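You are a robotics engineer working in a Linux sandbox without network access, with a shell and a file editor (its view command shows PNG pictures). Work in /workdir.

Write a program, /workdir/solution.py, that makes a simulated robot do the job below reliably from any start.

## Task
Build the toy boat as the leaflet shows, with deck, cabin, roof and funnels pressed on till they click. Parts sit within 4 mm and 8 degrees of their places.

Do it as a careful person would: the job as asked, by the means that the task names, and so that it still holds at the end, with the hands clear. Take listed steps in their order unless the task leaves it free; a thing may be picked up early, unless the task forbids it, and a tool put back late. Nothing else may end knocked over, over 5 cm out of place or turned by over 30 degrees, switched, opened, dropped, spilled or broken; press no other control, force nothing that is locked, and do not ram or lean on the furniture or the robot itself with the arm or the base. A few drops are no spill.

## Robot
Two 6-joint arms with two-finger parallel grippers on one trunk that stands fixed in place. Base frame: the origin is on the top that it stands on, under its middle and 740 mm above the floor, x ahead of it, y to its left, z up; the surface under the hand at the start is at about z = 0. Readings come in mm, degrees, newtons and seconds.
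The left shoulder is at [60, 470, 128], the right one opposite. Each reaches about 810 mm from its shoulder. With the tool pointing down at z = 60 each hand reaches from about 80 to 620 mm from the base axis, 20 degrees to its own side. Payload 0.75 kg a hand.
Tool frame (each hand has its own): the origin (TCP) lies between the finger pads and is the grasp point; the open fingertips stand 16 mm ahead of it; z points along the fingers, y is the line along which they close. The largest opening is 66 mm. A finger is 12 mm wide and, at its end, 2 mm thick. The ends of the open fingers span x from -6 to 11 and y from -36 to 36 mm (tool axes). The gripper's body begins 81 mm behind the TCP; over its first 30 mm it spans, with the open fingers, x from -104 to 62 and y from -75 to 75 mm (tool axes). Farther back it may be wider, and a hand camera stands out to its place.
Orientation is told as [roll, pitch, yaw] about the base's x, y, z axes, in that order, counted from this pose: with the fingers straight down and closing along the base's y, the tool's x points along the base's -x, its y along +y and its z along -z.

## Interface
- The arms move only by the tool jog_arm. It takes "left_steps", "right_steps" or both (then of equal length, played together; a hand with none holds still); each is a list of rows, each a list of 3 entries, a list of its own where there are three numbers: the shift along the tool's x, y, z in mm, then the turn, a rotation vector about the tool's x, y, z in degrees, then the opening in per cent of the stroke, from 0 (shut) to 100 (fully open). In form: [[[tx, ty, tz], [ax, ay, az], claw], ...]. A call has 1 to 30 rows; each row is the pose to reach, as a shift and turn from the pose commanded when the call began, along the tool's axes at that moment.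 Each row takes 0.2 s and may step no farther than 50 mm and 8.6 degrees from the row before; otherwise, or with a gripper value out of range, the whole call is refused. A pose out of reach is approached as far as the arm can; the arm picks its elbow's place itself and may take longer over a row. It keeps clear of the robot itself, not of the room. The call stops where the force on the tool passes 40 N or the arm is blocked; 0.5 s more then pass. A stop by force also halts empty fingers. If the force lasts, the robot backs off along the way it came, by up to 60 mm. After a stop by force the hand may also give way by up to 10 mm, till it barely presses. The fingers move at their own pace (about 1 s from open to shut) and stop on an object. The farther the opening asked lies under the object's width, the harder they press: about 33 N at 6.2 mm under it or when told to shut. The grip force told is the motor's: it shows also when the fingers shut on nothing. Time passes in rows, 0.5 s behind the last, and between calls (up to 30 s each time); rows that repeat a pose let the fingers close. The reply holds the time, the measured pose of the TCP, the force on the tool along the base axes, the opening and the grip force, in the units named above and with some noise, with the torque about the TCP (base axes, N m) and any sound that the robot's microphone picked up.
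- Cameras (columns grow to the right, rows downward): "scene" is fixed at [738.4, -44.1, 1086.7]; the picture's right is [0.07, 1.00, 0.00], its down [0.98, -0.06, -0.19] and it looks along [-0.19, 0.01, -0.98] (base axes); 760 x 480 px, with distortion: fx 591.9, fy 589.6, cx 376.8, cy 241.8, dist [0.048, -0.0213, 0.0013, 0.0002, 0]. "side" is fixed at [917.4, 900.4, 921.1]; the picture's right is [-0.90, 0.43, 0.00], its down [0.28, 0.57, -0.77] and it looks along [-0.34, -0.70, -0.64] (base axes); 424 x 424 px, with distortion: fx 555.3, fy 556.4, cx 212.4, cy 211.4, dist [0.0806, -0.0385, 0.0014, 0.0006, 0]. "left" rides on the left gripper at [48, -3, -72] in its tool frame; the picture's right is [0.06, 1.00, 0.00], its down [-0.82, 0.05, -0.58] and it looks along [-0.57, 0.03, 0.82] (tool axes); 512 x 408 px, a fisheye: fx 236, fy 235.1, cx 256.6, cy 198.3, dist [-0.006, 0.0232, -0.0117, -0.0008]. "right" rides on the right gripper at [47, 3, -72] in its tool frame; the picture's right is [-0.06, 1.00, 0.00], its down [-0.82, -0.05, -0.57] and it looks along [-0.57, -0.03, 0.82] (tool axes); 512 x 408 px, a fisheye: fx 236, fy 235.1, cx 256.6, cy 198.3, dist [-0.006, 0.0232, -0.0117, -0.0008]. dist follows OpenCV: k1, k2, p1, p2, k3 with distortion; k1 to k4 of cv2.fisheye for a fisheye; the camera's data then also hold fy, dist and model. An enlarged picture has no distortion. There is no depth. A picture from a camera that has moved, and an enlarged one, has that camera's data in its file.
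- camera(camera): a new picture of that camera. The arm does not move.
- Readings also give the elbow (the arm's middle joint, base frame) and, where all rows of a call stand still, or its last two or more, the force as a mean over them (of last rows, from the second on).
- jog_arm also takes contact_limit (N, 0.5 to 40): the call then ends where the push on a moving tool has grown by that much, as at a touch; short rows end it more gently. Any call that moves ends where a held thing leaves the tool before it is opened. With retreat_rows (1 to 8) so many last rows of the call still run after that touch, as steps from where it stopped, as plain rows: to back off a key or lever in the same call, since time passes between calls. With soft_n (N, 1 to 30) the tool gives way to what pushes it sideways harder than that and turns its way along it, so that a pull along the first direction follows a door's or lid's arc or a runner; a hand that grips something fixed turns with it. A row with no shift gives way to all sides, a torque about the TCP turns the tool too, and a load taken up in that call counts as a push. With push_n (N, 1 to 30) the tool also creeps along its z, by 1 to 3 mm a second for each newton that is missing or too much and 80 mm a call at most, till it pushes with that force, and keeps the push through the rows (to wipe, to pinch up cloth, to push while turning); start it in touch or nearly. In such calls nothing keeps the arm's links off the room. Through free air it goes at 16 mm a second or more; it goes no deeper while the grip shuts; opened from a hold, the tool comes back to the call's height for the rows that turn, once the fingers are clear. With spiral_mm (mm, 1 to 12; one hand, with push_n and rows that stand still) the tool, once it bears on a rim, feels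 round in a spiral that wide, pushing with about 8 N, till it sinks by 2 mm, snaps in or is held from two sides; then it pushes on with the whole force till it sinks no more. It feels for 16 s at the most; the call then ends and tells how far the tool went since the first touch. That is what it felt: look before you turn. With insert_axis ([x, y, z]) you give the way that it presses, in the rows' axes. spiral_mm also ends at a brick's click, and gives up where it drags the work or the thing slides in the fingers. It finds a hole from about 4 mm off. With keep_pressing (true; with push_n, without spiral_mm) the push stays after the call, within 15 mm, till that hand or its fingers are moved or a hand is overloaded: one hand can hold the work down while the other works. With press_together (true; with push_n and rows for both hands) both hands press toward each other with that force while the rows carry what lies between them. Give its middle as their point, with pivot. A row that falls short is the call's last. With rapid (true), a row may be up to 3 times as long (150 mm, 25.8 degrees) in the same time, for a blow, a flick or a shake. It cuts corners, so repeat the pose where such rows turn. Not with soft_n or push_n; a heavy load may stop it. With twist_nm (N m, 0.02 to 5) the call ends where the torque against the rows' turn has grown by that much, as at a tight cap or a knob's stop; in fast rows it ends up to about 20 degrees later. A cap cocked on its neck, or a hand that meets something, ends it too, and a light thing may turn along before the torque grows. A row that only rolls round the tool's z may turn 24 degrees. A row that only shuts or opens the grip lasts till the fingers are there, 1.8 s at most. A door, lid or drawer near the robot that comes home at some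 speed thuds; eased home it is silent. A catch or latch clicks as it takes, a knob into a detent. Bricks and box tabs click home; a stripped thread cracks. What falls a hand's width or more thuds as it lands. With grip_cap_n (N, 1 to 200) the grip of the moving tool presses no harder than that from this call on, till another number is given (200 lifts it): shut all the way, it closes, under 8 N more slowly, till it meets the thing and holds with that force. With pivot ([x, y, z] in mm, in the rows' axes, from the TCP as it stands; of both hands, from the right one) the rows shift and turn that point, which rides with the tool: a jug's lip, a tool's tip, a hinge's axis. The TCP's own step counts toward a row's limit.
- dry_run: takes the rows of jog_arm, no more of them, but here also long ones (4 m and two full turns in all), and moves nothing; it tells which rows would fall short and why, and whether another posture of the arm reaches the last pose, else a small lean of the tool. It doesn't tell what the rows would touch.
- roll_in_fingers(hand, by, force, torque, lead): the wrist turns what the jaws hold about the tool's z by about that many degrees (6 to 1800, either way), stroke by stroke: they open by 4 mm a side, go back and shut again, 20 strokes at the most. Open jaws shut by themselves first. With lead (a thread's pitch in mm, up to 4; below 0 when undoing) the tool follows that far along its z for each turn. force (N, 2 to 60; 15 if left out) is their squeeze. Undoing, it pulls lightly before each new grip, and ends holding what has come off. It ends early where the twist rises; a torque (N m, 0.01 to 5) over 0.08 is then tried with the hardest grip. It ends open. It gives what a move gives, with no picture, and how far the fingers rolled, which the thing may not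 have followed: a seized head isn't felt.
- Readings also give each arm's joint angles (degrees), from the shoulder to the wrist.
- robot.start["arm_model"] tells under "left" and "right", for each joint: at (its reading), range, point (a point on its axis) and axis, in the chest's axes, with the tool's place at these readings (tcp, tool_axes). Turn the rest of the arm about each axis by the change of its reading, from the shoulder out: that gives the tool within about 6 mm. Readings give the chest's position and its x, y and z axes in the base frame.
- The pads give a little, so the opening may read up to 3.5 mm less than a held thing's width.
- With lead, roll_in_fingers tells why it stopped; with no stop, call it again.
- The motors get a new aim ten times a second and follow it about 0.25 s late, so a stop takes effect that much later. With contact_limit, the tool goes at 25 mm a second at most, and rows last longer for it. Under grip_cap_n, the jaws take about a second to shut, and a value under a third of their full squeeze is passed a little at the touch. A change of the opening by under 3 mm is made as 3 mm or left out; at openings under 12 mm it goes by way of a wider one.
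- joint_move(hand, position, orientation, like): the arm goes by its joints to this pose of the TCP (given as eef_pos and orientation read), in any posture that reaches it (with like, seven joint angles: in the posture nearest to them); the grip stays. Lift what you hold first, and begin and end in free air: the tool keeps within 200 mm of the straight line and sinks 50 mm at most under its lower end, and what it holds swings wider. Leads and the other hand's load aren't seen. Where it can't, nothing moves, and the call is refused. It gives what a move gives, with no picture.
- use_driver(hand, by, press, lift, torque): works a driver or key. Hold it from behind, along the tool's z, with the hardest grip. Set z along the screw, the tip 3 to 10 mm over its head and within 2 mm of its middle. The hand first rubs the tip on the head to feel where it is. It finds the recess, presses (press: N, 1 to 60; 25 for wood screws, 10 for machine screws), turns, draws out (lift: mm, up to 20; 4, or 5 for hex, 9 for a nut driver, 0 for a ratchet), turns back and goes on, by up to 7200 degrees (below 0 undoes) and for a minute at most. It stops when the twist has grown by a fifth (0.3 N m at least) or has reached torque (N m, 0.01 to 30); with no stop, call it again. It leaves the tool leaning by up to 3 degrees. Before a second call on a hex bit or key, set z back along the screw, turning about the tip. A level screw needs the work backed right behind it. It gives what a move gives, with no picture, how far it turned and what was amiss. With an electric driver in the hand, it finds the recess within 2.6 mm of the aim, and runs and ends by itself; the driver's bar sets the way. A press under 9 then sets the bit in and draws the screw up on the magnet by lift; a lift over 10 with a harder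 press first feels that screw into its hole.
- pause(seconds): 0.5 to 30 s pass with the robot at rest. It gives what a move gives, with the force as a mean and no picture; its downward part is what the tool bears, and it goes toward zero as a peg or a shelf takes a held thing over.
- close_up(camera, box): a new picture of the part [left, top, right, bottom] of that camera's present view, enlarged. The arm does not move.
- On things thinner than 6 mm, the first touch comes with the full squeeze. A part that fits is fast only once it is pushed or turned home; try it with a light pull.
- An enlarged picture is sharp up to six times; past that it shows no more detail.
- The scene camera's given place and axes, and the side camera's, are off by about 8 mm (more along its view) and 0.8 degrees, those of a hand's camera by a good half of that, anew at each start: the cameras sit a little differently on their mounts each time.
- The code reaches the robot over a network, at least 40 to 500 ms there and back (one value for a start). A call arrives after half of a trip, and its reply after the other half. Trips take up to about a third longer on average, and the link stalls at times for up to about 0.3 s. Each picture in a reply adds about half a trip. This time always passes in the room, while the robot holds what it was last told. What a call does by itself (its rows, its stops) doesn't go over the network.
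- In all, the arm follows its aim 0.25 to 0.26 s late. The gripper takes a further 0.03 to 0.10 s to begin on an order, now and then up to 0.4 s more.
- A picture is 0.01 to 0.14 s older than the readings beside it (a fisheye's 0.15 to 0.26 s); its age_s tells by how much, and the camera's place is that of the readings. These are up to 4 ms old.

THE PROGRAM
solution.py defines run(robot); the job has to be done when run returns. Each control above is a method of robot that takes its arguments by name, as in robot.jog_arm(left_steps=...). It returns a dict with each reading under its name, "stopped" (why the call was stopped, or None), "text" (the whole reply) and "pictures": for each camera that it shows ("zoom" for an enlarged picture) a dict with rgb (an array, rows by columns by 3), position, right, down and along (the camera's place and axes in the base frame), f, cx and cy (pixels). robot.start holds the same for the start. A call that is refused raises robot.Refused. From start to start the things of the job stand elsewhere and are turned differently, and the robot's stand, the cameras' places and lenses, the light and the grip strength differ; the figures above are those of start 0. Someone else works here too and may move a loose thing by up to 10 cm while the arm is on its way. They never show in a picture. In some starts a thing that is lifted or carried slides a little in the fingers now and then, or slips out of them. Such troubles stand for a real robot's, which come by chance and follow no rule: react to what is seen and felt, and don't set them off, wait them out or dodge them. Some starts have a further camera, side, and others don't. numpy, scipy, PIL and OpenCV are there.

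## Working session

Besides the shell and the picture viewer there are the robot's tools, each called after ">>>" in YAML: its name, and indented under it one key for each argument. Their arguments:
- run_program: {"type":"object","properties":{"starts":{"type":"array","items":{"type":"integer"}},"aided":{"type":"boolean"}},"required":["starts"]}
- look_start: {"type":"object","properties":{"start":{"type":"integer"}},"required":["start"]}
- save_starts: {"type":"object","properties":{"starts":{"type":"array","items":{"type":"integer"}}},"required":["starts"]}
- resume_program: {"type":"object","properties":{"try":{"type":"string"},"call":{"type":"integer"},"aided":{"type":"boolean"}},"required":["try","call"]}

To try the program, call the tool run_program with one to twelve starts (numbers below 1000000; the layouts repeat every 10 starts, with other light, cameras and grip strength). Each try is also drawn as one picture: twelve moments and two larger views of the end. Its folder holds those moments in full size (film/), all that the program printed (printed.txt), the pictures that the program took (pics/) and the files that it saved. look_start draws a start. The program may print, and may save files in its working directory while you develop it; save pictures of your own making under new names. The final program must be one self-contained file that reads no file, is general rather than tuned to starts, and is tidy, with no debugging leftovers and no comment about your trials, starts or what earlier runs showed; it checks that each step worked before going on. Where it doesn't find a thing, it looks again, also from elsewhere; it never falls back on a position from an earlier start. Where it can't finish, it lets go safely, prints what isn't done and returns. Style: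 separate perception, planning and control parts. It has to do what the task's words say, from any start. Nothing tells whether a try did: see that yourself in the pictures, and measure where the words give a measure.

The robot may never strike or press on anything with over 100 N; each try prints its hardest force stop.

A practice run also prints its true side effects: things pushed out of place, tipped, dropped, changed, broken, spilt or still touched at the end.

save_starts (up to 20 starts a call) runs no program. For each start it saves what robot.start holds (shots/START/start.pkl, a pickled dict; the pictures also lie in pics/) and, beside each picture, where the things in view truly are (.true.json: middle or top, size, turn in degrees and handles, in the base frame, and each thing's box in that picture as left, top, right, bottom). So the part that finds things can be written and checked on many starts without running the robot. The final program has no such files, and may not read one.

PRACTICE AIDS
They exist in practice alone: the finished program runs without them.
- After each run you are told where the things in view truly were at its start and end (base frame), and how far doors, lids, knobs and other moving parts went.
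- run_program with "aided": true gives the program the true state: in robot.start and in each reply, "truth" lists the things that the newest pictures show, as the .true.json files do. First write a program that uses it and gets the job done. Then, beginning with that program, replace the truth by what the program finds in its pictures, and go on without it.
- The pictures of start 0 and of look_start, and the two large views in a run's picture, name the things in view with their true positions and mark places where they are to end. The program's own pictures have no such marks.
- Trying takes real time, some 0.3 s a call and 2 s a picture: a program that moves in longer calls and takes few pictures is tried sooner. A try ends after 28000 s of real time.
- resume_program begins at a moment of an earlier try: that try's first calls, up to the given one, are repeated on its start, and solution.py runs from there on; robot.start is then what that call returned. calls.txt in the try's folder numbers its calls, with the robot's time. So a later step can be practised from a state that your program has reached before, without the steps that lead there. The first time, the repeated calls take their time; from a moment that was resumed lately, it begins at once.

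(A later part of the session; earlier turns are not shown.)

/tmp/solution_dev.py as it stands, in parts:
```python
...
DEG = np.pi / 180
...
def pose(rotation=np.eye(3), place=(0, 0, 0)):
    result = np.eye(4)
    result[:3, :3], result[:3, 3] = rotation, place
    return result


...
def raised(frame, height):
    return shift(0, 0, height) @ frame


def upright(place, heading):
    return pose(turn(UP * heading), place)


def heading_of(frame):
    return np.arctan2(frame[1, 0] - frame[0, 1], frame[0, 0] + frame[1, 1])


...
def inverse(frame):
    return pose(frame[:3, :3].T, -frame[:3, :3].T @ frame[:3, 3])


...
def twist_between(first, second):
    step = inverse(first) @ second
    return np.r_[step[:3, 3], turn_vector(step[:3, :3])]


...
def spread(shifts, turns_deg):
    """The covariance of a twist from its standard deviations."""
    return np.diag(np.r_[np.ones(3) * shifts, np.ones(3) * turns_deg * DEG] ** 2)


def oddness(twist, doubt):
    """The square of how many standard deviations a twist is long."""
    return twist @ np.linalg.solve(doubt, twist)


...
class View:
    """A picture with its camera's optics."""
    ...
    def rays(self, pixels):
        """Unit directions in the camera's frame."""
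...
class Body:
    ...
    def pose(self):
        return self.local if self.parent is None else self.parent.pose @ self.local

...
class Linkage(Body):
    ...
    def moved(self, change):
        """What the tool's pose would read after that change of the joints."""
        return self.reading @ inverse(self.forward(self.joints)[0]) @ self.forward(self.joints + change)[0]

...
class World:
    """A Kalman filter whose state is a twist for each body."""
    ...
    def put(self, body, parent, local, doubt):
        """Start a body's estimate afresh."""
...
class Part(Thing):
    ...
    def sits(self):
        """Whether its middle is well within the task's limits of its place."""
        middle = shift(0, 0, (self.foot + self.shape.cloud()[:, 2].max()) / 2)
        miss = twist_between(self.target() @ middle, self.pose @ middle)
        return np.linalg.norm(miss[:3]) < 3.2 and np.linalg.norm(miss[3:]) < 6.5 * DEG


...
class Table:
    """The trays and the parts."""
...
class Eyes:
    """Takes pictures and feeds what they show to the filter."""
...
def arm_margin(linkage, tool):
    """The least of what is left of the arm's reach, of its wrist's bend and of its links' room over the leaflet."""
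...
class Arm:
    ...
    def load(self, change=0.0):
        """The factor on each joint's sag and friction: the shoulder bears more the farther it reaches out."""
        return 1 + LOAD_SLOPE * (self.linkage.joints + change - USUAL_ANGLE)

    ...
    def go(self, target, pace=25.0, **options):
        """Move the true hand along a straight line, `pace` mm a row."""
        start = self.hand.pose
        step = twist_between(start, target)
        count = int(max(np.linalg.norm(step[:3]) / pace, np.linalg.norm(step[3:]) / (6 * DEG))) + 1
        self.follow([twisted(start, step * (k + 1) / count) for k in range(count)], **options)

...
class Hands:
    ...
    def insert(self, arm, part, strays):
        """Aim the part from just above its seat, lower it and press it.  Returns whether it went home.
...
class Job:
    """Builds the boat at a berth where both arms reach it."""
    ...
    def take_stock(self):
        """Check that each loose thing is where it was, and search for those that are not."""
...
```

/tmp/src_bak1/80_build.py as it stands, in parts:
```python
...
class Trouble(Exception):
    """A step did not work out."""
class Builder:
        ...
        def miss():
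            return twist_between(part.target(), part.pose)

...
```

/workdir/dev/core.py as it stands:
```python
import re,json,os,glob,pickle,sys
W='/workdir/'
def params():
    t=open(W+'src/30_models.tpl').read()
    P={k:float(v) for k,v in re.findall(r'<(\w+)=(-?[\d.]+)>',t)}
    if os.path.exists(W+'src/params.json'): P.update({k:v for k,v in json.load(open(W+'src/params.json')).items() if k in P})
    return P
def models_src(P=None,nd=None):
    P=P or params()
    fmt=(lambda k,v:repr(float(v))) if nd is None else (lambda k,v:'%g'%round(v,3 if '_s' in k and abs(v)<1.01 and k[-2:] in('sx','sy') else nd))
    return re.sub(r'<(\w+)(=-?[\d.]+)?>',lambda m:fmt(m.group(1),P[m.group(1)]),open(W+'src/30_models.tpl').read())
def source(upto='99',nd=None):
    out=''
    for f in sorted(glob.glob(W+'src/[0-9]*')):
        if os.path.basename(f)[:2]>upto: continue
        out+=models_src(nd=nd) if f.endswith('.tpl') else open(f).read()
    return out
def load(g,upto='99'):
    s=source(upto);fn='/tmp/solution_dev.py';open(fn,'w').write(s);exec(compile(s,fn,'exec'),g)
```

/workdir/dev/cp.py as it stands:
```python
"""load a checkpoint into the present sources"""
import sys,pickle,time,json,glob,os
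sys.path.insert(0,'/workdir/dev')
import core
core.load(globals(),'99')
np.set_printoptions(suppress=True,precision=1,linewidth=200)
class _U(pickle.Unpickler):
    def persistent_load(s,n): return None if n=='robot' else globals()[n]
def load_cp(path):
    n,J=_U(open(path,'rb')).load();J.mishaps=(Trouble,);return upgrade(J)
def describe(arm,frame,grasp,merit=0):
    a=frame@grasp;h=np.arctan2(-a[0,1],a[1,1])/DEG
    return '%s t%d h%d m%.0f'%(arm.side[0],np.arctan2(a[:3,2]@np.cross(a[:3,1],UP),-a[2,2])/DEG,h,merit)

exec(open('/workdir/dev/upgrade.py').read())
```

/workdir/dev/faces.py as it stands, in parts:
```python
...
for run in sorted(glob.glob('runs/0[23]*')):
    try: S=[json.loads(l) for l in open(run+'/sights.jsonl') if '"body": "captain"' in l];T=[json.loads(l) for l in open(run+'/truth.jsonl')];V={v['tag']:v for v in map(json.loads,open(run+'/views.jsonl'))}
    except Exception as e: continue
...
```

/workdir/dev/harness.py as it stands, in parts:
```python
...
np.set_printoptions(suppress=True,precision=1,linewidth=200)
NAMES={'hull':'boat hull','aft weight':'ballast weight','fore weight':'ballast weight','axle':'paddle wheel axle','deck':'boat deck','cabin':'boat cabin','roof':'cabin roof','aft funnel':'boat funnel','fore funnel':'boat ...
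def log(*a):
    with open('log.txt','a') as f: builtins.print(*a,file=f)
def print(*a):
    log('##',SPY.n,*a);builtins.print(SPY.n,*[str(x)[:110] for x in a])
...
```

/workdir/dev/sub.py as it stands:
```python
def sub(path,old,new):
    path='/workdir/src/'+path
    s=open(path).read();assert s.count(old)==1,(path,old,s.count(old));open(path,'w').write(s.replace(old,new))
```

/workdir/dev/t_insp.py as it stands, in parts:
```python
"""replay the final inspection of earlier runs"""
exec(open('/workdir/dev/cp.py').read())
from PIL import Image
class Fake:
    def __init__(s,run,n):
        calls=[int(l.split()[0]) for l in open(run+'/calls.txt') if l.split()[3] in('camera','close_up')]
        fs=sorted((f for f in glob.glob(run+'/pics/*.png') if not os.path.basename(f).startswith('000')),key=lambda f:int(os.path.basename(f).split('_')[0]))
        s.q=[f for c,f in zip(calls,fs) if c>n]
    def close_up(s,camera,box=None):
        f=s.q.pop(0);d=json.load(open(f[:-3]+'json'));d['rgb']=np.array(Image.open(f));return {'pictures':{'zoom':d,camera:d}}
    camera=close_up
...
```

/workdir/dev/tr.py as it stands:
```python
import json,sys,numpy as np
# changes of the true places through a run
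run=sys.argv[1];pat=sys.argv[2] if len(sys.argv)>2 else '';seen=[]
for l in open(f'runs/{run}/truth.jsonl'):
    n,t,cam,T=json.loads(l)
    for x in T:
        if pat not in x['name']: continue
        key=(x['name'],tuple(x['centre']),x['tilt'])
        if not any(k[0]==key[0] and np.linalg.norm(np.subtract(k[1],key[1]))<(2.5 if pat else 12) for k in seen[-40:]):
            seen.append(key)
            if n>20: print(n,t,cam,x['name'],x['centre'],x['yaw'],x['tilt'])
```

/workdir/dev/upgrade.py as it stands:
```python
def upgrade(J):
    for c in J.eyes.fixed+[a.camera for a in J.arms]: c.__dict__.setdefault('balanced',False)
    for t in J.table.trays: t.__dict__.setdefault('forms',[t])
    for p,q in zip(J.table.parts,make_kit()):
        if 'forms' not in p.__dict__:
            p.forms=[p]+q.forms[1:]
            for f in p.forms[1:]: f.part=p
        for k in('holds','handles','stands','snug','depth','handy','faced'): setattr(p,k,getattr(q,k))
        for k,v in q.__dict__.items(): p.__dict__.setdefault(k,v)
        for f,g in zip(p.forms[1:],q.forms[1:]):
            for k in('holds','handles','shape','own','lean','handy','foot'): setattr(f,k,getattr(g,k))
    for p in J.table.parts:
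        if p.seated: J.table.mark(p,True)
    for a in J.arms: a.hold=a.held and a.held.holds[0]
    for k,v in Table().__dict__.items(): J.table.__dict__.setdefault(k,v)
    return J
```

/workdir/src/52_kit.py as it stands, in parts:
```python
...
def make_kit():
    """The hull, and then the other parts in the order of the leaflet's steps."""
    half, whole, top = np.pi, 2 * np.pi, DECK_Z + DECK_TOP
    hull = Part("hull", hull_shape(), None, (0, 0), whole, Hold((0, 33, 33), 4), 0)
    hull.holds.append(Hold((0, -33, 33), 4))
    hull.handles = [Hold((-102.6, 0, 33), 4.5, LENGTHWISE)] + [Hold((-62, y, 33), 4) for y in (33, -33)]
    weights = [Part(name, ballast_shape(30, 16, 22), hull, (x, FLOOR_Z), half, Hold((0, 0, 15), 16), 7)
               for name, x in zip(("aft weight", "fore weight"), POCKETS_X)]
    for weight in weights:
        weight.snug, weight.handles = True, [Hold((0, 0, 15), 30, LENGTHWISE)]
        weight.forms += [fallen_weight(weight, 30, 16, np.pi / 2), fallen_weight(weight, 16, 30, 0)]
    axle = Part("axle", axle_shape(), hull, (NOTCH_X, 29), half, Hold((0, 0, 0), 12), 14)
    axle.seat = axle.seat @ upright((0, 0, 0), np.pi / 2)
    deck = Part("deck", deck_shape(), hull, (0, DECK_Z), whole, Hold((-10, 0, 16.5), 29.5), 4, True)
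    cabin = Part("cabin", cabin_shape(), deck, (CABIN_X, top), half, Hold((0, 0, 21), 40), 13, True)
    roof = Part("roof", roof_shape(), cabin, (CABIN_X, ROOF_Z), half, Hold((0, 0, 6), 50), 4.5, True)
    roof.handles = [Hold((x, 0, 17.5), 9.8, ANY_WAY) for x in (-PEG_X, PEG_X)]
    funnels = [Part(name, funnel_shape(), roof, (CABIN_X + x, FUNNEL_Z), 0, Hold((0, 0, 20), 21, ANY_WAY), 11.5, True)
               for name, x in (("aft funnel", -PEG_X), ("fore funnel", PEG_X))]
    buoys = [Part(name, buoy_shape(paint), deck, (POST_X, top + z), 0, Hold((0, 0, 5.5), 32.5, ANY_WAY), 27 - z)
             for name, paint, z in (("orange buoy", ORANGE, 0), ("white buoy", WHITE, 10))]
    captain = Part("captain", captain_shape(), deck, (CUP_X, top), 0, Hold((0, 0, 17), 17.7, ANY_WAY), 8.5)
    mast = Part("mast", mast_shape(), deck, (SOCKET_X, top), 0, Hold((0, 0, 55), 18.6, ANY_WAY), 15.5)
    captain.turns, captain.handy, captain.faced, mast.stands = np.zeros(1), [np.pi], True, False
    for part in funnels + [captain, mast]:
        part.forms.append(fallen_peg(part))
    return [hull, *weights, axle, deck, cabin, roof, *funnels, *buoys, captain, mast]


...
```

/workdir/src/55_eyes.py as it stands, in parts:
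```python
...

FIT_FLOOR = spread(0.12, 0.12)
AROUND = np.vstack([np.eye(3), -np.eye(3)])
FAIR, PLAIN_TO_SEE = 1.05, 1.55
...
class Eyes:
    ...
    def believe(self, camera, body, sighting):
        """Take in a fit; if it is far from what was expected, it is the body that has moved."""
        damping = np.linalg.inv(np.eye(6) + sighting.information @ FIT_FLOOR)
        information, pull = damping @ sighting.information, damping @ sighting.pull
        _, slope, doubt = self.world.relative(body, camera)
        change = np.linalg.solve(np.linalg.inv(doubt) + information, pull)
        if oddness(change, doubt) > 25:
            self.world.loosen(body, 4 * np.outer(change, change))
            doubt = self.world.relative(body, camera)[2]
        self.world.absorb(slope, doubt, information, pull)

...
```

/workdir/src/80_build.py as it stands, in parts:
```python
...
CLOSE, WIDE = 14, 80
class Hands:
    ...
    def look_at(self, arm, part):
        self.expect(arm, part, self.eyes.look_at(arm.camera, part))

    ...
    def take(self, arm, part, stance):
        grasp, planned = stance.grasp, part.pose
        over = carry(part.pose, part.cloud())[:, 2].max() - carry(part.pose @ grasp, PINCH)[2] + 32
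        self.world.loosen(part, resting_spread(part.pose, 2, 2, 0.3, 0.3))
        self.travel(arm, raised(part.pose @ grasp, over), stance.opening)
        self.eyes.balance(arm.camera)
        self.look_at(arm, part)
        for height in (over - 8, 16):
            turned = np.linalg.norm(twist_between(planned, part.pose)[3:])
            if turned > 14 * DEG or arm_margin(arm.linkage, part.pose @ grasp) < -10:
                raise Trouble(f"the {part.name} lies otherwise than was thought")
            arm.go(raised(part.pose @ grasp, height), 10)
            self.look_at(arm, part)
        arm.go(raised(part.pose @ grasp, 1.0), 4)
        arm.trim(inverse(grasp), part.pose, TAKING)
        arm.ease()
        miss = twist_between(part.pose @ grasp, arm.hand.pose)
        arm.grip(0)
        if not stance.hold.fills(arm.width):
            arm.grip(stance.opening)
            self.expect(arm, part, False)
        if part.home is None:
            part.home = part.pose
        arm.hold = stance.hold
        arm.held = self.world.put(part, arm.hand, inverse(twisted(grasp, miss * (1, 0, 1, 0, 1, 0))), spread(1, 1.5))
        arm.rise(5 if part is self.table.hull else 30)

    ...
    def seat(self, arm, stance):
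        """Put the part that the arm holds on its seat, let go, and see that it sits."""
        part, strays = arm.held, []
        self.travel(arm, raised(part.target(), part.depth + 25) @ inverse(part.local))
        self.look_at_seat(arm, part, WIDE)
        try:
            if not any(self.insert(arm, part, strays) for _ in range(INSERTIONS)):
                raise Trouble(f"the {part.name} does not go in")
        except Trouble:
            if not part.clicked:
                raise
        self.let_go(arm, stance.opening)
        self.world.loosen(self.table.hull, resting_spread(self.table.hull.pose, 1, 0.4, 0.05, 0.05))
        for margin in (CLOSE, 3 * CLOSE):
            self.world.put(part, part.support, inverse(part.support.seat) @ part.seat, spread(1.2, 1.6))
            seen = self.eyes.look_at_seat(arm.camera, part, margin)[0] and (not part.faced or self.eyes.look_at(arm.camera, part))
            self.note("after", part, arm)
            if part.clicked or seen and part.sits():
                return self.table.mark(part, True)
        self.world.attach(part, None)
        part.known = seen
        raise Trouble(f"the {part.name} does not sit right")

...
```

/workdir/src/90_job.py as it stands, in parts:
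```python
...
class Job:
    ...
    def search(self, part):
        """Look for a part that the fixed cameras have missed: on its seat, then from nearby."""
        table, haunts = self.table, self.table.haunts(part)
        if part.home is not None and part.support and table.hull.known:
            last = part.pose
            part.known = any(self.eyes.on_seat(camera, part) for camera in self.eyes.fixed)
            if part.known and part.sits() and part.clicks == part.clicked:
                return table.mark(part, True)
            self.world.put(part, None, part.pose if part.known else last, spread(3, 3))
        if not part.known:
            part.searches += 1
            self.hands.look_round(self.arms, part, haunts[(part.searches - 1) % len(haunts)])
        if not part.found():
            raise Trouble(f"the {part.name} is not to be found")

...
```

```bash
cd /workdir && python - <<'E'
import sys;sys.path.insert(0,'dev')
from sub import sub
sub('55_eyes.py','FIT_FLOOR = spread(0.12, 0.12)\n','NEAR_FLOOR, FAR_FLOOR = spread(0.12, 0.12), spread(0.3, 0.7)\n')
sub('55_eyes.py','''        """Take in a fit; if it is far from what was expected, it is the body that has moved."""
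        damping = np.linalg.inv(np.eye(6) + sighting.information @ FIT_FLOOR)
''','''        """Take in a fit; if a hand's camera finds it far from what was expected, it is the body that has moved."""
        damping = np.linalg.inv(np.eye(6) + sighting.information @ (NEAR_FLOOR if camera.arm else FAR_FLOOR))
''')
sub('55_eyes.py','        if oddness(change, doubt) > 25:\n','        if camera.arm and oddness(change, doubt) > 25:\n')
E
OMP_NUM_THREADS=1 python dev/t_insp.py 031 036 2>&1 | cut -c1-190; ls dev; for s in $(seq 0 19); do ls shots/$s/pics | grep -c side.png; done | tr '\n' ' '
```

```text
031_start43 ok hull 0.4 mm 0.2 deg sc:ax0.86 si:ax0.83 sc:or0.86 si:or0.82 sc:wh0.90 si:wh0.90 sc:ca0.90 si:ca0.88 sc:ma0.84 si:ma0.90
031_start44 ok hull 0.3 mm 0.1 deg sc:ax0.85 si:ax0.82 sc:or0.85 si:or0.84 sc:wh0.88 si:wh0.91 sc:ca0.89 sc:ma0.81 si:ma0.88
031_start45 ok hull 2.7 mm 0.5 deg sc:ax0.86 si:ax0.83 sc:or0.86 si:or0.77 sc:wh0.91 si:wh0.93 sc:ca0.90 si:ca0.89 sc:ma0.85 si:ma0.88
031_start46 ok hull 0.6 mm 0.3 deg sc:ax0.83 si:ax0.89 sc:or0.83 si:or0.90 sc:wh0.90 si:wh0.84 sc:ca0.90 si:ca0.87 sc:ma0.84 si:ma0.91
031_start47 ok hull 0.3 mm 0.2 deg sc:ax0.85 si:ax0.88 sc:or0.84 si:or0.87 sc:wh0.89 si:wh0.89 sc:ca0.90 si:ca0.90 sc:ma0.83 si:ma0.92
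031_start48 ok hull 0.8 mm 0.2 deg sc:ax0.85 si:ax0.88 sc:or0.80 si:or0.87 sc:wh0.90 si:wh0.89 sc:ca0.90 si:ca0.91 sc:ma0.84 si:ma0.88
031_start49 ok hull 0.5 mm 0.1 deg sc:ax0.86 si:ax0.85 sc:or0.83 si:or0.86 sc:wh0.88 si:wh0.81 sc:ca0.90 si:ca0.86 sc:ma0.82 si:ma0.91
031_start50 ok hull 0.4 mm 0.1 deg sc:ax0.85 si:ax0.81 sc:or0.82 si:or0.80 sc:wh0.90 si:wh0.89 sc:ca0.89 si:ca0.90 sc:ma0.83 si:ma0.90
031_start51 ok hull 1.4 mm 0.2 deg sc:ax0.84 si:ax0.86 sc:or0.85 si:or0.91 sc:wh0.89 si:wh0.84 sc:ca0.90 si:ca0.87 sc:ma0.81 si:ma0.91
031_start53 ok hull 0.8 mm 0.1 deg sc:ax0.82 si:ax0.84 sc:or0.84 si:or0.85 sc:wh0.87 si:wh0.90 sc:ca0.89 si:ca0.88 sc:ma0.82 si:ma0.90
036_start60 ok hull 1.3 mm 0.3 deg sc:ax0.85 si:ax0.86 sc:or0.83 si:or0.90 sc:wh0.88 si:wh0.78 sc:ca0.89 si:ca0.87 sc:ma0.81 si:ma0.91
036_start61 ok hull 0.6 mm 0.3 deg sc:ax0.83 si:ax0.87 sc:or0.87 si:or0.89 sc:wh0.87 si:wh0.83 sc:ca0.89 si:ca0.86 sc:ma0.84 si:ma0.90
036_start62 ok hull 0.6 mm 0.3 deg sc:ax0.81 si:ax0.87 sc:or0.83 si:or0.90 sc:wh0.88 si:wh0.87 sc:ca0.89 si:ca0.88 sc:ma0.82 si:ma0.92
036_start63 ok hull 0.8 mm 0.2 deg sc:ax0.82 si:ax0.87 sc:or0.80 si:or0.88 sc:wh0.90 si:wh0.83 sc:ca0.89 si:ca0.86 sc:ma0.83 si:ma0.91
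036_start64 ok hull 0.9 mm 0.3 deg sc:ax0.85 si:ax0.81 sc:or0.83 si:or0.90 sc:wh0.89 si:wh0.91 sc:ca0.90 sc:ma0.83 si:ma0.92
036_start65 ok hull 0.6 mm 0.3 deg sc:ax0.84 si:ax0.87 sc:or0.74 si:or0.88 sc:wh0.90 si:wh0.86 sc:ca0.90 sc:ma0.84 si:ma0.92
036_start66 ok hull 1.4 mm 0.2 deg sc:ax0.85 si:ax0.81 sc:or0.84 si:or0.84 sc:wh0.90 si:wh0.89 sc:ca0.90 sc:ma0.83 si:ma0.92
036_start67 ok hull 1.3 mm 0.1 deg sc:ax0.84 si:ax0.83 sc:or0.83 si:or0.88 sc:wh0.89 si:wh0.91 sc:ca0.90 sc:ma0.82 si:ma0.92
036_start68 ok hull 0.1 mm 0.2 deg sc:ax0.84 si:ax0.84 sc:or0.81 si:or0.90 sc:wh0.90 si:wh0.92 sc:ca0.90 sc:ma0.85 si:ma0.93
036_start69 ok hull 0.4 mm 0.3 deg sc:ax0.84 si:ax0.87 sc:or0.81 si:or0.89 sc:wh0.88 si:wh0.84 sc:ca0.90 si:ca0.85 sc:ma0.83 si:ma0.92
__pycache__
aft.py
an1.py
an10.py
an11.py
an12.py
an2.py
an3.py
an4.py
an8.py
an9.py
armerr.py
armerr2.py
chk.py
col1.py
core.py
cp.py
draw.py
e1.py
e2.py
e3.py
e4.py
e5.py
e6.py
e7.py
e8.py
e9.py
exp_base.py
f1.py
f2.py
faces.py
final.py
fit1.py
fr2.py
fr3.py
fr4.py
fric.py
harness.py
ins.py
ins2.py
kin.py
leaf.py
leafshot.py
mk.py
mont.py
moves.py
plot.py
pm.py
q1.py
q2.py
q3.py
q4.py
q5.py
q6.py
q7.py
rect.py
reg.py
res.py
s1.py
shrink.py
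sights.py
slide.py
st.py
sub.py
t_berth2.py
t_cand.py
t_conf.py
t_face.py
t_face2.py
t_face3.py
t_fall.py
t_fing.py
t_insp.py
t_mover.py
t_part.py
t_plan.py
t_relay.py
t_scan.py
t_survey.py
t_why.py
tr.py
tune.py
upgrade.py
v1.py
x_close.py
x_drop.py
x_joint.py
x_spiral.py
1 1 1 1 1 1 1 1 1 1 1 1 1 1 1 1 1 1 1 1 
```

```bash
cd /workdir && cat > dev/t_surv2.py <<'E'
"""replay the first survey of earlier aided runs with several floors"""
exec(open('/workdir/dev/cp.py').read())
from PIL import Image
NAMES={'hull':'boat hull','aft weight':'ballast weight','fore weight':'ballast weight','axle':'paddle wheel axle','deck':'boat deck','cabin':'boat cabin','roof':'cabin roof','aft funnel':'boat funnel','fore funnel':'boat funnel','orange buoy':'orange lifebuoy','white buoy':'white lifebuoy','captain':'toy captain','mast':'boat mast'}
def pic(f):
    d=json.load(open(f[:-3]+'json'));d['rgb']=np.array(Image.open(f))[...,:3];return d
def oldpose(run):
    return load_cp(sorted(glob.glob(run+'/cp_*'),key=lambda f:int(f.split('_')[-1][:-4]))[0])
for run in sorted(sum((glob.glob('runs/'+a+'*') for a in sys.argv[1:]),[])):
    J0=oldpose(run);n0=min(int(f.split('_')[-1][:-4]) for f in glob.glob(run+'/cp_*'))
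    calls=[int(l.split()[0]) for l in open(run+'/calls.txt') if l.split()[3] in('camera','close_up')]
    fs=sorted((f for f in glob.glob(run+'/pics/*.png') if not os.path.basename(f).startswith('000')),key=lambda f:int(os.path.basename(f).split('_')[0]))
    q=[f for c,f in zip(calls,fs) if c<=n0][4:]
    T={}
    for l in open(run+'/truth.jsonl'):
        n,t,cam,X=json.loads(l)
        if n<=n0:
            for x in X: T[(x['name'],tuple(x['centre']))]=x
    P=[pic(f) for f in q];res=[]
    for floor in (spread(.12,.12),spread(.3,.7)):
        FAR_FLOOR=floor
        class R:
            start={'pictures':{'scene':pic(run+'/pics/000_scene.png')}}
            def close_up(s,camera,box=None):
                c=np.array([box[0]+box[2],box[1]+box[3]])/2;w=View(s.start['pictures']['scene']);ray=w.told[:3,:3]@w.rays(c[None])[0];f=760/(box[2]-box[0])*w.focal[0]
                def cost(p):
                    v=View(p);return np.linalg.norm(v.told[:3,:3]@v.rays((v.size/2)[None])[0]-ray)+.1*abs(np.log(v.focal[0]/f))
                p=min(P,key=cost);return {'pictures':{'zoom':p,camera:p}}
        W,Tb=World(),Table();E=Eyes(R(),W,[],Tb);J=Job.__new__(Job);J.world,J.table,J.eyes,J.arms=W,Tb,E,[];J.take_stock()
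        e=[]
        for p in Tb.parts:
            if not p.known: e.append([np.nan]*3);continue
            t=min((x for x in T.values() if x['name']==NAMES[p.name]),key=lambda x:np.linalg.norm(np.subtract(x['centre'][:2],p.pose[:2,3])))
            per=p.period or 1e-9;dy=((heading_of(p.pose)-t['yaw']*DEG+per/2)%per-per/2)/DEG if p.name!='axle' else 0
            e.append([*(p.pose[:2,3]-t['centre'][:2]),dy])
        e=np.array(e);res.append('miss %d xy mean %s spread %.1f yaw %.1f'%(np.isnan(e[:,0]).sum(),np.nanmean(e[:,:2],0).round(0),np.nanstd(e[:,:2],0).max(),np.nanmax(abs(e[:,2]))))
    print(run[5:],' | '.join(res),flush=True)
E
(OMP_NUM_THREADS=1 python dev/t_surv2.py 036_start6[0-4] > /tmp/s1.txt 2>&1 &  OMP_NUM_THREADS=1 python dev/t_surv2.py 036_start6[5-9] > /tmp/s2.txt 2>&1; wait); cat /tmp/s1.txt /tmp/s2.txt | cut -c1-200
```

```text
036_start60 miss 0 xy mean [-2. 21.] spread 4.0 yaw 1.4 | miss 0 xy mean [-1. 22.] spread 2.8 yaw 1.3
036_start61 miss 0 xy mean [-1.  6.] spread 0.5 yaw 1.7 | miss 0 xy mean [-4.  7.] spread 0.5 yaw 1.4
036_start62 miss 0 xy mean [-11.  -3.] spread 3.1 yaw 0.9 | miss 0 xy mean [-9. -2.] spread 2.5 yaw 0.9
036_start63 miss 0 xy mean [4. 2.] spread 1.6 yaw 2.1 | miss 0 xy mean [ 9. 10.] spread 1.2 yaw 2.2
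036_start64 miss 0 xy mean [-25.  13.] spread 3.0 yaw 1.5 | miss 0 xy mean [-19.  15.] spread 4.0 yaw 1.4
036_start65 miss 0 xy mean [-16. -19.] spread 1.2 yaw 0.7 | miss 0 xy mean [-16.   7.] spread 2.8 yaw 1.0
036_start66 miss 0 xy mean [-2. 11.] spread 0.7 yaw 2.3 | miss 0 xy mean [-3. 11.] spread 0.6 yaw 1.6
036_start67 miss 0 xy mean [ -8. -13.] spread 1.2 yaw 0.8 | miss 0 xy mean [-4. -2.] spread 0.5 yaw 1.1
036_start68 miss 0 xy mean [ -5. -13.] spread 2.7 yaw 1.6 | miss 0 xy mean [-16.  13.] spread 2.3 yaw 1.1
036_start69 miss 0 xy mean [-2. -9.] spread 0.6 yaw 1.2 | miss 0 xy mean [-4. -8.] spread 0.6 yaw 1.0
```

```bash
cd /workdir && python - <<'E'
import sys;sys.path.insert(0,'dev')
from sub import sub
sub('80_build.py','''        self.look_at(arm, part)
        for height in (over - 8, 16):
            turned = np.linalg.norm(twist_between(planned, part.pose)[3:])
            if turned > 14 * DEG or arm_margin(arm.linkage, part.pose @ grasp) < -10:
                raise Trouble(f"the {part.name} lies otherwise than was thought")
            arm.go(raised(part.pose @ grasp, height), 10)
            self.look_at(arm, part)
        arm.go(raised(part.pose @ grasp, 1.0), 4)
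''','''        for height, pace in ((over - 8, 10), (16, 10), (1, 4)):
            self.look_at(arm, part)
            turned = np.linalg.norm(twist_between(planned, part.pose)[3:])
            if turned > 14 * DEG or arm_margin(arm.linkage, part.pose @ grasp) < -10:
                raise Trouble(f"the {part.name} lies otherwise than was thought")
            arm.go(raised(part.pose @ grasp, height), pace)
''')
sub('80_build.py','''        for margin in (CLOSE, 3 * CLOSE):
            self.world.put(part, part.support, inverse(part.support.seat) @ part.seat, spread(1.2, 1.6))
''','''        for margin in (CLOSE, 3 * CLOSE):
            spin = upright((0, 0, 0), part.miss()[5] * part.faced)
            self.world.put(part, part.support, inverse(part.support.seat) @ part.seat @ spin, spread(1.2, 1.6))
''')
sub('90_job.py','''            if part.known and part.sits() and part.clicks == part.clicked:
''','''            if part.known and part.sits() and part.clicks == part.clicked and not part.faced:
''')
E
cat dev/ins.py; for r in runs/036*; do echo $r; grep -E "^ +[0-9]+ (hover|dip|down|seen|after) (fore|aft) weight" $r/log.txt | cut -c1-100 | awk '{printf "%s\n",$0}' | grep -E "dip|after" | sed -E 's/ +/ /g' | cut -c1-75; done | head -90
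```

```text
import sys,glob,re,numpy as np,collections
np.set_printoptions(suppress=True,precision=1,linewidth=200)
N=collections.defaultdict(list);D=collections.defaultdict(list)
for pat in sys.argv[1:]:
  for f in sorted(glob.glob('runs/'+pat+'*/log.txt')):
    cur=None;seq=[];tilt=None
    for l in open(f):
        m=re.match(r'-- take \d+ (.*?) \[.*\] (\w+) t(-?\d+) h(-?\d+)',l)
        if m: cur=m.group(1);seq=[];info=m.group(2)[0]+' t'+m.group(3)+' h'+m.group(4)
        m=re.match(r'\s+\d+ (hover|dip|down|seen|after) (.*?) \[(.*?)\] \[(.*?)\]',l)
        if m:
            v=np.array((m.group(3)+' '+m.group(4)).split(),float)
            if m.group(1)=='dip': seq.append(v)
            if m.group(1)=='after' and seq:
                N[cur].append(len(seq));D[cur].append((f[5:-8],info,seq,v));seq=[]
for k,v in N.items(): print(k,len(v),np.bincount(v)[1:])
for k in ('aft weight','fore weight'):
    print(k)
    for run,info,seq,after in D[k]: print('  ',run[-10:],info,' '.join('(%.1f %.1f %.0f)'%(s[0],s[1],s[5]) for s in seq),'after',after[[0,1,5]])
runs/036_start60
 161 dip aft weight [ 0.5 -2.2 1.3] [-2.4 -0.4 -0.2] F [-4.5 -5.5 -0.7] w 1
 168 after aft weight [ 0.4 0.7 -0.2] [-0.2 -2.5 -0.2] F [-0.2 -1.2 -2.8] w
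 192 dip fore weight [-0.5 0.2 1.5] [ 1.3 -0.6 0.5] F [1.7 2.4 1.7] w 15.0
 199 after fore weight [ 1.2 -1. 0.6] [ 0.3 -1.3 -0.4] F [-0.6 -1.7 -2.3] w
runs/036_start61
 177 dip aft weight [0.1 1.7 8.6] [-0.8 -0.8 -0.3] F [-3.7 -3.1 4.1] w 14.9
 183 dip aft weight [ 0.1 -1.4 6.3] [-0.7 0.5 -0.3] F [-2. -1.6 5.3] w 14.9
 192 dip aft weight [ 0.1 -2.6 4. ] [-0.9 -0.3 -0.1] F [-2.3 -2.7 -0.7] w 1
 199 after aft weight [ 1.2 -0.1 -0.7] [-0.8 -2.9 0.9] F [ 0.6 0.3 -3.5] w 
 234 dip fore weight [-1.6 1.8 7.7] [ 0.4 -0.5 0.1] F [-2.9 -4.5 4.4] w 14.
 239 dip fore weight [ 1.1 -0.6 8.8] [ 0.8 -0.3 0. ] F [-6.5 -6.9 4.3] w 14
 246 dip fore weight [ 0.7 -1.4 8.1] [-0.3 0.4 -0. ] F [-4.2 -6.7 4. ] w 14
 255 dip fore weight [-0.6 -0.3 4. ] [-0.7 0.1 0.1] F [1.8 2.4 1.6] w 14.9
 262 after fore weight [ 2.7 0.8 -1.4] [ 1. -3.6 -0.2] F [ 0.3 0.2 -3.8] w 
runs/036_start62
 165 dip aft weight [ 0.1 -0.1 2.4] [-0.6 0.3 -0. ] F [-2.7 -4.4 0.9] w 15.
 172 after aft weight [ 1.2 0.8 -0.6] [ 0.1 -2.1 -0.3] F [ 0.4 0.8 -2.5] w 
 200 dip fore weight [0. 1.9 6.7] [-2.5 -0.3 0.3] F [1.9 1.6 9.4] w 15.1
 206 dip fore weight [-0.7 -1. 5.8] [-0.4 0.1 0. ] F [ 0.3 -0.9 7.7] w 15.1
 215 dip fore weight [ 0.5 -1.7 6.3] [1.2 0.2 0.2] F [-4.9 -8.4 5. ] w 15.1
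 220 dip fore weight [-0.1 0.2 1.9] [ 0.6 -0.2 -0.3] F [-0.9 -0.8 0.5] w 15
 227 after fore weight [ 1.3 -0.4 -0.7] [-0.1 -2.6 0.5] F [ 0.4 0.3 -3.3] w
runs/036_start63
 165 dip aft weight [-0.4 0.4 5.4] [1.7 0.2 0.2] F [0.3 2.2 5.6] w 15.0
 170 dip aft weight [-1.1 0.5 5.7] [-0.3 0.2 0.1] F [-5.3 -7.1 3.8] w 15.0
 179 dip aft weight [ 0.8 -3. 6. ] [-0.8 0.6 0.3] F [-6.4 -6.5 3.4] w 15.0
 188 dip aft weight [-0.5 1.5 8.7] [-1.6 -0.5 0. ] F [-1.3 0.4 7.3] w 15.0
 197 dip aft weight [-0.7 0.7 8.8] [1.5 1. 0.3] F [-1.2 -0.7 6.9] w 15.0
 203 dip aft weight [ 0.1 -2.4 1.1] [-1.5 -0.9 0.2] F [-0.6 -1.2 -0.3] w 15
 210 after aft weight [-0.7 0.5 0.8] [-0.9 -0.9 0.8] F [-0.6 -0.3 -4.3] w 3
 237 dip fore weight [-0.7 1.5 2.6] [-1.7 0.1 -0.1] F [-1.7 -1.7 1.8] w 15.
 244 after fore weight [ 1.6 -0.1 -1.8] [ 0.7 -4.2 -0.4] F [-0.7 -1.5 -2.1]
runs/036_start64
 160 dip aft weight [-0.1 0.4 4.3] [0.7 0. 0.5] F [1.5 2.2 2. ] w 15.0
 167 after aft weight [-0.5 -0. -0.1] [ 0.1 2.6 -0.4] F [-0.9 -0.2 -2.9] w 
 188 dip fore weight [-0.3 1.2 6.8] [0.8 0.1 0.2] F [ 1. -0.1 5. ] w 15.0
 192 dip fore weight [0.4 0.1 6.4] [-0.2 -0.3 0.2] F [-1.4 -0.9 6.8] w 15.0
 196 dip fore weight [0.4 0. 6.1] [-0.3 -0.3 0.1] F [-0.9 -2.4 5.7] w 15.0
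 204 dip fore weight [0.7 0.4 6.2] [ 0. -0.6 0. ] F [-3.1 -4.9 2.9] w 15.0
 208 dip fore weight [ 0.7 -0.2 5.9] [-0.5 -0.6 0.2] F [3.4 2.6 9.2] w 15.0
 213 dip fore weight [ 0.7 -2.3 0.3] [ 0.5 -0.8 -0.3] F [-5.6 -6.9 -0.9] w 
 220 after fore weight [-1.7 0.5 -1.3] [-1.1 2.8 0.7] F [-1. -0.3 -3.4] w 3
runs/036_start65
 197 dip aft weight [0.7 0.2 6.5] [ 2.2 -0.4 0.1] F [-6.1 -6.1 4.5] w 15.0
 206 dip aft weight [ 0.2 -2.6 0.3] [-1.9 -0.8 0.2] F [-7.1 -6.3 0.4] w 15.
 213 after aft weight [ 0.1 0.2 -0.3] [-0.5 -0.2 1.5] F [-0.9 -1. -3.7] w 3
 236 dip fore weight [0.1 1.3 6.9] [ 1.5 -0.5 -0.2] F [-2. -3.5 4.4] w 15.0
 245 dip fore weight [-0.3 1.7 7.2] [ 0.2 -0.6 -0.2] F [-4.6 -6.6 3. ] w 15
 252 dip fore weight [ 1.1 -2.6 1.2] [-0.5 -0.5 0.1] F [-4.9 -7.6 -0.3] w 1
 259 after fore weight [-0.6 0.2 -1.1] [-0.2 1.4 -0.3] F [-1. -0.5 -3.3] w 
runs/036_start66
 167 dip aft weight [ 0.5 -1.9 6.5] [-0.1 0.3 0.1] F [-5. -4.2 4. ] w 15.0
 176 dip aft weight [0.3 1.5 1.8] [ 1.9 -0.3 0.2] F [1.8 1. 1.8] w 15.0
 183 after aft weight [0.4 0.1 0.9] [0.6 1. 0.5] F [-0.9 -0.4 -2.7] w 26.0
 207 dip fore weight [ 0.3 -0.2 3.1] [0.6 0.1 0. ] F [-0.5 -0.5 1.4] w 15.1
 214 after fore weight [-0.9 0.4 -1. ] [-0.2 2.2 -0.1] F [-0.8 -1.5 -2.7] w
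runs/036_start67
 161 dip aft weight [1.3 1. 6.5] [-0.6 -0.3 -0. ] F [-2.1 -1. 6. ] w 15.0
 168 dip aft weight [-0.8 -0.6 4.2] [-1.3 -0.9 -0.1] F [-0.6 -1.4 0.6] w 15
 175 after aft weight [ 1.5 0.4 -1. ] [-1.3 -3.4 0.3] F [ 0.2 -1.1 -2.4] w 
 204 dip fore weight [-0.6 -1.1 6.1] [-2. 0.1 -0. ] F [-3.5 -3.4 2.4] w 15.
 205 dip fore weight [-0.4 -1.4 6.1] [-2. 0.1 -0. ] F [-1.6 -2.1 6.1] w 15.
 212 dip fore weight [-0.1 -0.5 5.6] [-0.3 0.2 -0. ] F [0.1 0.2 6.4] w 15.0
 219 dip fore weight [-0.1 0.9 5.7] [0.3 0.6 0.1] F [-3.3 -6. 2.6] w 15.0
 223 dip fore weight [-0.2 0.8 5.8] [ 0.4 0.1 -0. ] F [-5.6 -6.3 2.8] w 15.
 232 dip fore weight [ 0.6 -1.3 6. ] [-0.1 0.6 0.2] F [0.3 0.5 5.6] w 15.0
 237 dip fore weight [-0.7 0.4 5.8] [0.2 0.3 0.2] F [-1.5 -1.6 4.9] w 15.0
 241 dip fore weight [-0.2 0.3 4. ] [ 0.4 0. -0.2] F [-1.9 -1.8 0.5] w 15.0
 248 after fore weight [ 0.9 -0.7 -1.2] [-0.2 -1.8 0.5] F [-0.1 -0.5 -3.6] 
runs/036_start68
 159 dip aft weight [ 1.2 -1.3 1.1] [ 0.1 -0.8 0.1] F [-4.5 -3.4 -0.8] w 15
 166 after aft weight [-0.3 0.7 -0.8] [ 0. 0.5 -1.5] F [-0.1 -0.5 -1.8] w 2
 196 dip fore weight [ 0.5 -0.8 0.8] [ 0.4 -0.5 0. ] F [-4.5 -4.1 -2. ] w 1
 203 after fore weight [-0.5 0.3 -1. ] [-0.2 1.5 0.7] F [ 0.1 -0.4 -3.1] w 
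runs/036_start69
 183 dip aft weight [-1.2 4.3 6.7] [-1.6 -0.6 -0. ] F [-3.2 -3.5 3.9] w 15.
 190 dip aft weight [ 0.2 -2.3 2.5] [-0.4 0.2 0. ] F [1. 1.5 0.9] w 15.1
 197 after aft weight [ 0.1 -0.4 -0.3] [-0.4 -1.6 0. ] F [-0.9 -1.4 -3.1] w
 234 dip fore weight [-0.8 -0.7 6.6] [-0.8 -0.5 0.2] F [-3.1 -3.8 4.3] w 15
 243 dip fore weight [ 0.1 -1.2 6.7] [-1.8 0.5 0.1] F [2.4 1.6 5.5] w 15.1
 249 dip fore weight [-0.5 0.9 6.3] [-0.3 0.2 0.2] F [-7.1 -9. 2.8] w 15.1
 255 dip fore weight [-0.6 1.5 2.9] [ 1.4 0.6 -0. ] F [-0.6 -1.3 0.6] w 15.
 262 after fore weight [ 1. -0.7 -1.2] [ 0.8 -2.8 0.2] F [-0.7 -0.6 -3.8] w
```

```bash
cd /workdir && cat dev/chk.py; python dev/chk.py 036; python dev/chk.py 031; grep -n "def buoy_shape" -A6 <(python -c "
import sys;sys.path.insert(0,'dev');import core;print(core.models_src(nd=1))");  grep -n "def deck_shape" -A22 <(python -c "
import sys;sys.path.insert(0,'dev');import core;print(core.models_src(nd=1))"); ls runs/*/pics/000_scene.png | wc -l;  ls runs/*/pics/000_side.png | wc -l
```

```text
"""end state of aided runs: each part's distance from its place (mm) and tilt, in the hull's frame"""
import sys,glob,json,numpy as np
SEAT={'ballast weight':[(-68,16),(30,16)],'paddle wheel axle':[(-35,29)],'boat deck':[(0,54)],'boat cabin':[(-20,64.5)],'cabin roof':[(-20,90.5)],'boat funnel':[(-39,108),(-1,108)],'orange lifebuoy':[(-80,50)],'white lifebuoy':[(-80,60)],'toy captain':[(42,66)],'boat mast':[(76,92)]}
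def check(T):
    h=next(t for t in T if t['name']=='boat hull');a=np.radians(h['yaw']);R=np.array([[np.cos(a),-np.sin(a)],[np.sin(a),np.cos(a)]]);out=[]
    for t in T:
        if t['name'] in SEAT:
            p=np.r_[(np.array(t['centre'][:2])-h['centre'][:2])@R,t['centre'][2]];e=min(np.linalg.norm(p-(x,0,z)) for x,z in SEAT[t['name']])
            y=(t['yaw']-h['yaw']+180)%360-180
            out.append('%s %.1f%s%s'%(t['name'].split()[-1][:4],e,'/t%d'%t['tilt'] if t['tilt'] else '','/y%d'%y if 'capt' in t['name'] else ''))
    return ' '.join(out)
if __name__=='__main__':
  for run in sorted(glob.glob('runs/'+sys.argv[1]+'*')):
    print(run[5:],check(json.loads(open(run+'/truth.jsonl').readlines()[-1])[3]))
036_start60 weig 1.0 weig 1.4 axle 1.9/t11 mast 1.5 capt 1.2/y1 life 1.2 life 1.0 deck 0.0 cabi 0.6 roof 0.6 funn 1.0 funn 1.2
036_start61 weig 1.0 weig 1.8 axle 0.7/t11 mast 1.7 capt 0.7/y-1 life 1.0 life 0.3 deck 0.0 cabi 0.6 roof 0.6 funn 0.5 funn 1.9
036_start62 weig 0.5 weig 1.2 axle 0.3/t11 mast 0.6 capt 1.2/y44 life 0.5 life 0.5 deck 1.0 cabi 0.8 roof 0.8 funn 0.6 funn 1.9
036_start63 weig 1.2 weig 1.0 axle 0.4/t11 mast 1.1 capt 0.5/y1 life 2.3 life 1.4 deck 0.0 cabi 0.7 roof 0.7 funn 0.7 funn 1.0
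036_start64 weig 0.7 weig 1.3 axle 0.3/t11 mast 0.6 capt 0.6/y0 life 0.5 life 0.5 deck 0.0 cabi 0.8 roof 0.8 funn 1.2 funn 1.0
036_start65 weig 2.1 weig 1.1 axle 2.2/t11 mast 0.7 capt 1.6/y1 life 1.2 life 3.0 deck 0.0 cabi 1.1 roof 1.1 funn 1.0 funn 1.5
036_start66 weig 1.3 weig 0.7 axle 1.1/t11 mast 1.8 capt 0.4/y-3 life 1.2 life 1.0 deck 0.0 cabi 0.8 roof 0.8 funn 1.2 funn 0.9
036_start67 weig 1.2 weig 0.6 axle 1.1/t11 mast 0.6 capt 1.2/y0 life 1.2 life 1.2 deck 0.0 cabi 0.8 roof 0.8 funn 1.2 funn 1.0
036_start68 weig 1.4 weig 1.8 axle 1.1/t11 mast 1.6 capt 1.5/y-1 life 1.4 life 1.0 deck 0.0 cabi 0.6 roof 0.6 funn 1.0 funn 1.5
036_start69 weig 0.6 weig 1.2 axle 1.0/t11 mast 1.3 capt 2.4/y0 life 0.5 life 0.5 deck 0.0 cabi 0.9 roof 0.9 funn 1.2 funn 1.0
031_start43 weig 0.8 weig 1.1 axle 1.1/t11 mast 1.1 capt 1.0/y-1 life 1.8 life 1.0 deck 0.0 cabi 0.7 roof 0.7 funn 1.7 funn 1.0
031_start44 weig 0.0 weig 0.7 axle 0.8/t11 mast 0.8 capt 0.7/y0 life 1.0 life 1.0 deck 0.0 cabi 0.6 roof 0.6 funn 0.5 funn 1.0
031_start45 weig 0.7 weig 1.0 axle 0.1/t11 mast 1.0 capt 0.6/y1 life 1.4 life 1.1 deck 0.0 cabi 0.5 roof 0.5 funn 1.0 funn 1.0
031_start46 weig 1.8 weig 1.0 axle 0.9/t11 mast 1.7 capt 1.2/y-17 life 1.2 life 1.3 deck 0.0 cabi 0.6 roof 0.6 funn 0.5 funn 1.9
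031_start47 weig 1.2 weig 1.2 axle 0.4/t11 mast 1.1 capt 1.9/y0 life 2.1 life 1.7 deck 0.0 cabi 0.7 roof 0.7 funn 1.0 funn 0.7
031_start48 weig 1.1 weig 1.7 axle 0.6/t11 mast 0.5 capt 0.7/y0 life 0.6 life 0.6 deck 0.0 cabi 0.8 roof 0.8 funn 0.3 funn 1.0
031_start49 weig 0.6 weig 1.2 axle 0.3/t11 mast 1.3 capt 0.4/y0 life 1.8 life 1.8 deck 0.0 cabi 0.9 roof 0.9 funn 1.0 funn 1.1
031_start50 weig 1.7 weig 1.0 axle 1.6/t11 mast 1.6 capt 0.7/y25 life 2.0 life 2.0 deck 0.0 cabi 1.0 roof 1.0 funn 1.8 funn 0.9
031_start51 weig 1.8 weig 1.4 axle 0.5/t11 mast 0.6 capt 1.2/y1 life 2.0 life 1.0 deck 0.0 cabi 0.6 roof 0.6 funn 1.0 funn 1.2
031_start52 weig 215.6 weig 183.7 axle 156.7 mast 277.6 capt 297.4/y10 life 412.7 life 428.0 deck 302.0 cabi 265.9 roof 252.5 funn 225.6 funn 277.5
031_start53 weig 0.9 weig 1.0 axle 1.6/t11 mast 1.4 capt 0.9/y0 life 0.4 life 1.2 deck 0.0 cabi 0.6 roof 0.6 funn 0.8 funn 1.0
031_start54 weig 273.9/t90 weig 2.0 axle 243.7/t33 mast 241.6 capt 277.5/y-35 life 105.8 life 200.0 deck 371.3 cabi 265.4 roof 229.9 funn 176.6 funn 228.9
93:def buoy_shape(paint):
94-    return Shape().lathe([(6.6, 5, None), (6.6, 0, 4.2), (16.3, 0, 4.1), (16.3, 10, 4.1), (6.6, 10, 4.2),
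95-                          (6.6, 5, None)], paint, capped=False)
96-
97-
98-def captain_shape():
99-    shape = Shape().lathe([(8.8, 0, 1), (8.8, 20, 0), (7.2, 27, 0)], [PLAIN, NAVY, NAVY])
38:def deck_shape():
39-    edge = [(-105, 18), (-97, 30), (-80, 35), (25, 35), (55, 31), (80, 21), (98, 9), (105, 2)]
40-    top = np.array(edge) * (0.998, 0.98)
41-    shape = Shape(1.5).loft([boat_ring(edge, 4.9), boat_ring(edge, 6.9), boat_ring(top, DECK_TOP)], YELLOW)
42-    shape.cover([boat_ring(np.array(edge) * (0.9, 0.8), z) for z in (0, 4.9)], YELLOW)
43-    shape.curves[:, 15] = 0
44-    shape.step = 1.0
45-    shape.block((CABIN_X - 27.8, -14.8, DECK_TOP), (CABIN_X + 27.8, 14.8, 21.2), 0.4, YELLOW, foot=False)
46-    shape.lathe([(4.9, DECK_TOP, None), (4.9, 30.7, 0), (3.3, 35, 0)], YELLOW, (POST_X, 0))
47-    shape.lathe([(11.9, DECK_TOP, None), (11.9, 16.4, 0.4), (9.4, 16.4, 0.4), (9.4, DECK_TOP, None)],
48-                YELLOW, (CUP_X, 0))
49-    shape.lathe([(7.1, DECK_TOP, None), (7.1, 23.6, 0.4), (4.2, 23.6, 0.4), (4.2, DECK_TOP, None)],
50-                YELLOW, (SOCKET_X, 0))
51-    return shape
52-
53-
54-def axle_shape():
55-    half = Shape().lathe([(6.1, 0, None), (6.1, 25.9, 0.5), (2.9, 25.9, None), (2.9, 37.7, 0)], YELLOW)
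56-    for low, high in ((37.7, 39.8), (51.5, 53.5)):
57-        half.lathe([(18.8, low + 0.3, None), (18.8, low, 0), (25.5, low, 0), (25.5, high, 0), (18.8, high, 0),
58-                    (18.8, high - 0.3, None)], RED, sides=16)
59-    half.lathe([(22, 39.8, None), (22, 51.5, None)], RED)
60-    return Shape().add(half, pose(turn(EY * np.pi / 2))).add(half, pose(turn(-EY * np.pi / 2)))
33
33
```

```bash
cd /workdir && python - <<'E'
import json,glob
for s in (0,1,2,3):
    T=json.load(open(f'shots/{s}/pics/000_scene.true.json'));T=T['things'] if isinstance(T,dict) and 'things' in T else T
    for t in T:
        if 'axle' in t['name']: print(s,t)
T=json.load(open('shots/0/pics/000_scene.true.json'))
print(T.keys() if isinstance(T,dict) else '', [t['name'] for t in (T['things'] if isinstance(T,dict) else T)])
E
python dev/tr.py 036_start60 axle; head -1 runs/036_start60/truth.jsonl | cut -c1-100; grep -o '"name": "paddle wheel axle"[^}]*' runs/036_start60/truth.jsonl | uniq | head -12
```

```text
0 {'name': 'paddle wheel axle', 'centre': [477.0, -285.0, 31.0], 'size': [107.0, 52.0, 52.0], 'yaw': 175.0, 'tilt': 0, 'foot_top_z': [5.0, 57.0], 'box': [215, 190, 249, 254]}
1 {'name': 'paddle wheel axle', 'centre': [479.0, -294.0, 31.0], 'size': [107.0, 52.0, 52.0], 'yaw': -170.0, 'tilt': 0, 'foot_top_z': [5.0, 57.0], 'box': [141, 231, 181, 288]}
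2 {'name': 'paddle wheel axle', 'centre': [488.0, -268.0, 31.0], 'size': [107.0, 52.0, 52.0], 'yaw': 175.0, 'tilt': 0, 'foot_top_z': [5.0, 57.0], 'box': [208, 302, 263, 367]}
3 {'name': 'paddle wheel axle', 'centre': [495.0, -260.0, 31.0], 'size': [107.0, 52.0, 52.0], 'yaw': 174.0, 'tilt': 0, 'foot_top_z': [5.0, 57.0], 'box': [129, 204, 162, 259]}
dict_keys(['time_s', 'things']) ['boat hull', 'ballast weight', 'ballast weight', 'paddle wheel axle', 'boat mast', 'toy captain', 'orange lifebuoy', 'white lifebuoy', 'boat deck', 'boat cabin', 'cabin roof', 'boat funnel', 'boat funnel', 'boat leaflet', 'small red t-shirt', 'cabin parts tray']
219 359.1 right paddle wheel axle [409.0, -67.0, 70.0] -144.0 1
221 361.9 right paddle wheel axle [412.0, -64.0, 48.0] -143.0 1
227 373.8 right paddle wheel axle [412.0, -64.0, 29.0] -144.0 1
297 495.9 left paddle wheel axle [412.0, -61.0, 29.0] -143.0 11
358 610.3 left paddle wheel axle [410.0, -59.0, 29.0] -143.0 11
[5, 7.7, "right", [{"name": "boat hull", "centre": [494.0, -88.0, 20.0], "yaw": 85.0, "tilt": 0, "fo
"name": "paddle wheel axle", "centre": [477.0, -285.0, 31.0], "yaw": 175.0, "tilt": 0, "foot_top_z": [5.0, 57.0]
"name": "paddle wheel axle", "centre": [409.0, -67.0, 70.0], "yaw": -144.0, "tilt": 1, "foot_top_z": [44.0, 97.0]
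"name": "paddle wheel axle", "centre": [412.0, -64.0, 48.0], "yaw": -143.0, "tilt": 1, "foot_top_z": [21.0, 75.0]
"name": "paddle wheel axle", "centre": [412.0, -64.0, 29.0], "yaw": -144.0, "tilt": 1, "foot_top_z": [3.0, 56.0]
"name": "paddle wheel axle", "centre": [412.0, -63.0, 29.0], "yaw": -144.0, "tilt": 6, "foot_top_z": [0.0, 58.0]
"name": "paddle wheel axle", "centre": [412.0, -63.0, 29.0], "yaw": -144.0, "tilt": 10, "foot_top_z": [-1.0, 60.0]
"name": "paddle wheel axle", "centre": [412.0, -63.0, 29.0], "yaw": -144.0, "tilt": 11, "foot_top_z": [-1.0, 59.0]
"name": "paddle wheel axle", "centre": [412.0, -62.0, 29.0], "yaw": -143.0, "tilt": 11, "foot_top_z": [-2.0, 60.0]
"name": "paddle wheel axle", "centre": [412.0, -61.0, 29.0], "yaw": -143.0, "tilt": 11, "foot_top_z": [-2.0, 60.0]
"name": "paddle wheel axle", "centre": [412.0, -60.0, 29.0], "yaw": -143.0, "tilt": 11, "foot_top_z": [-2.0, 60.0]
"name": "paddle wheel axle", "centre": [410.0, -59.0, 29.0], "yaw": -143.0, "tilt": 11, "foot_top_z": [-2.0, 60.0]
"name": "paddle wheel axle", "centre": [411.0, -59.0, 29.0], "yaw": -143.0, "tilt": 11, "foot_top_z": [-2.0, 60.0]
```

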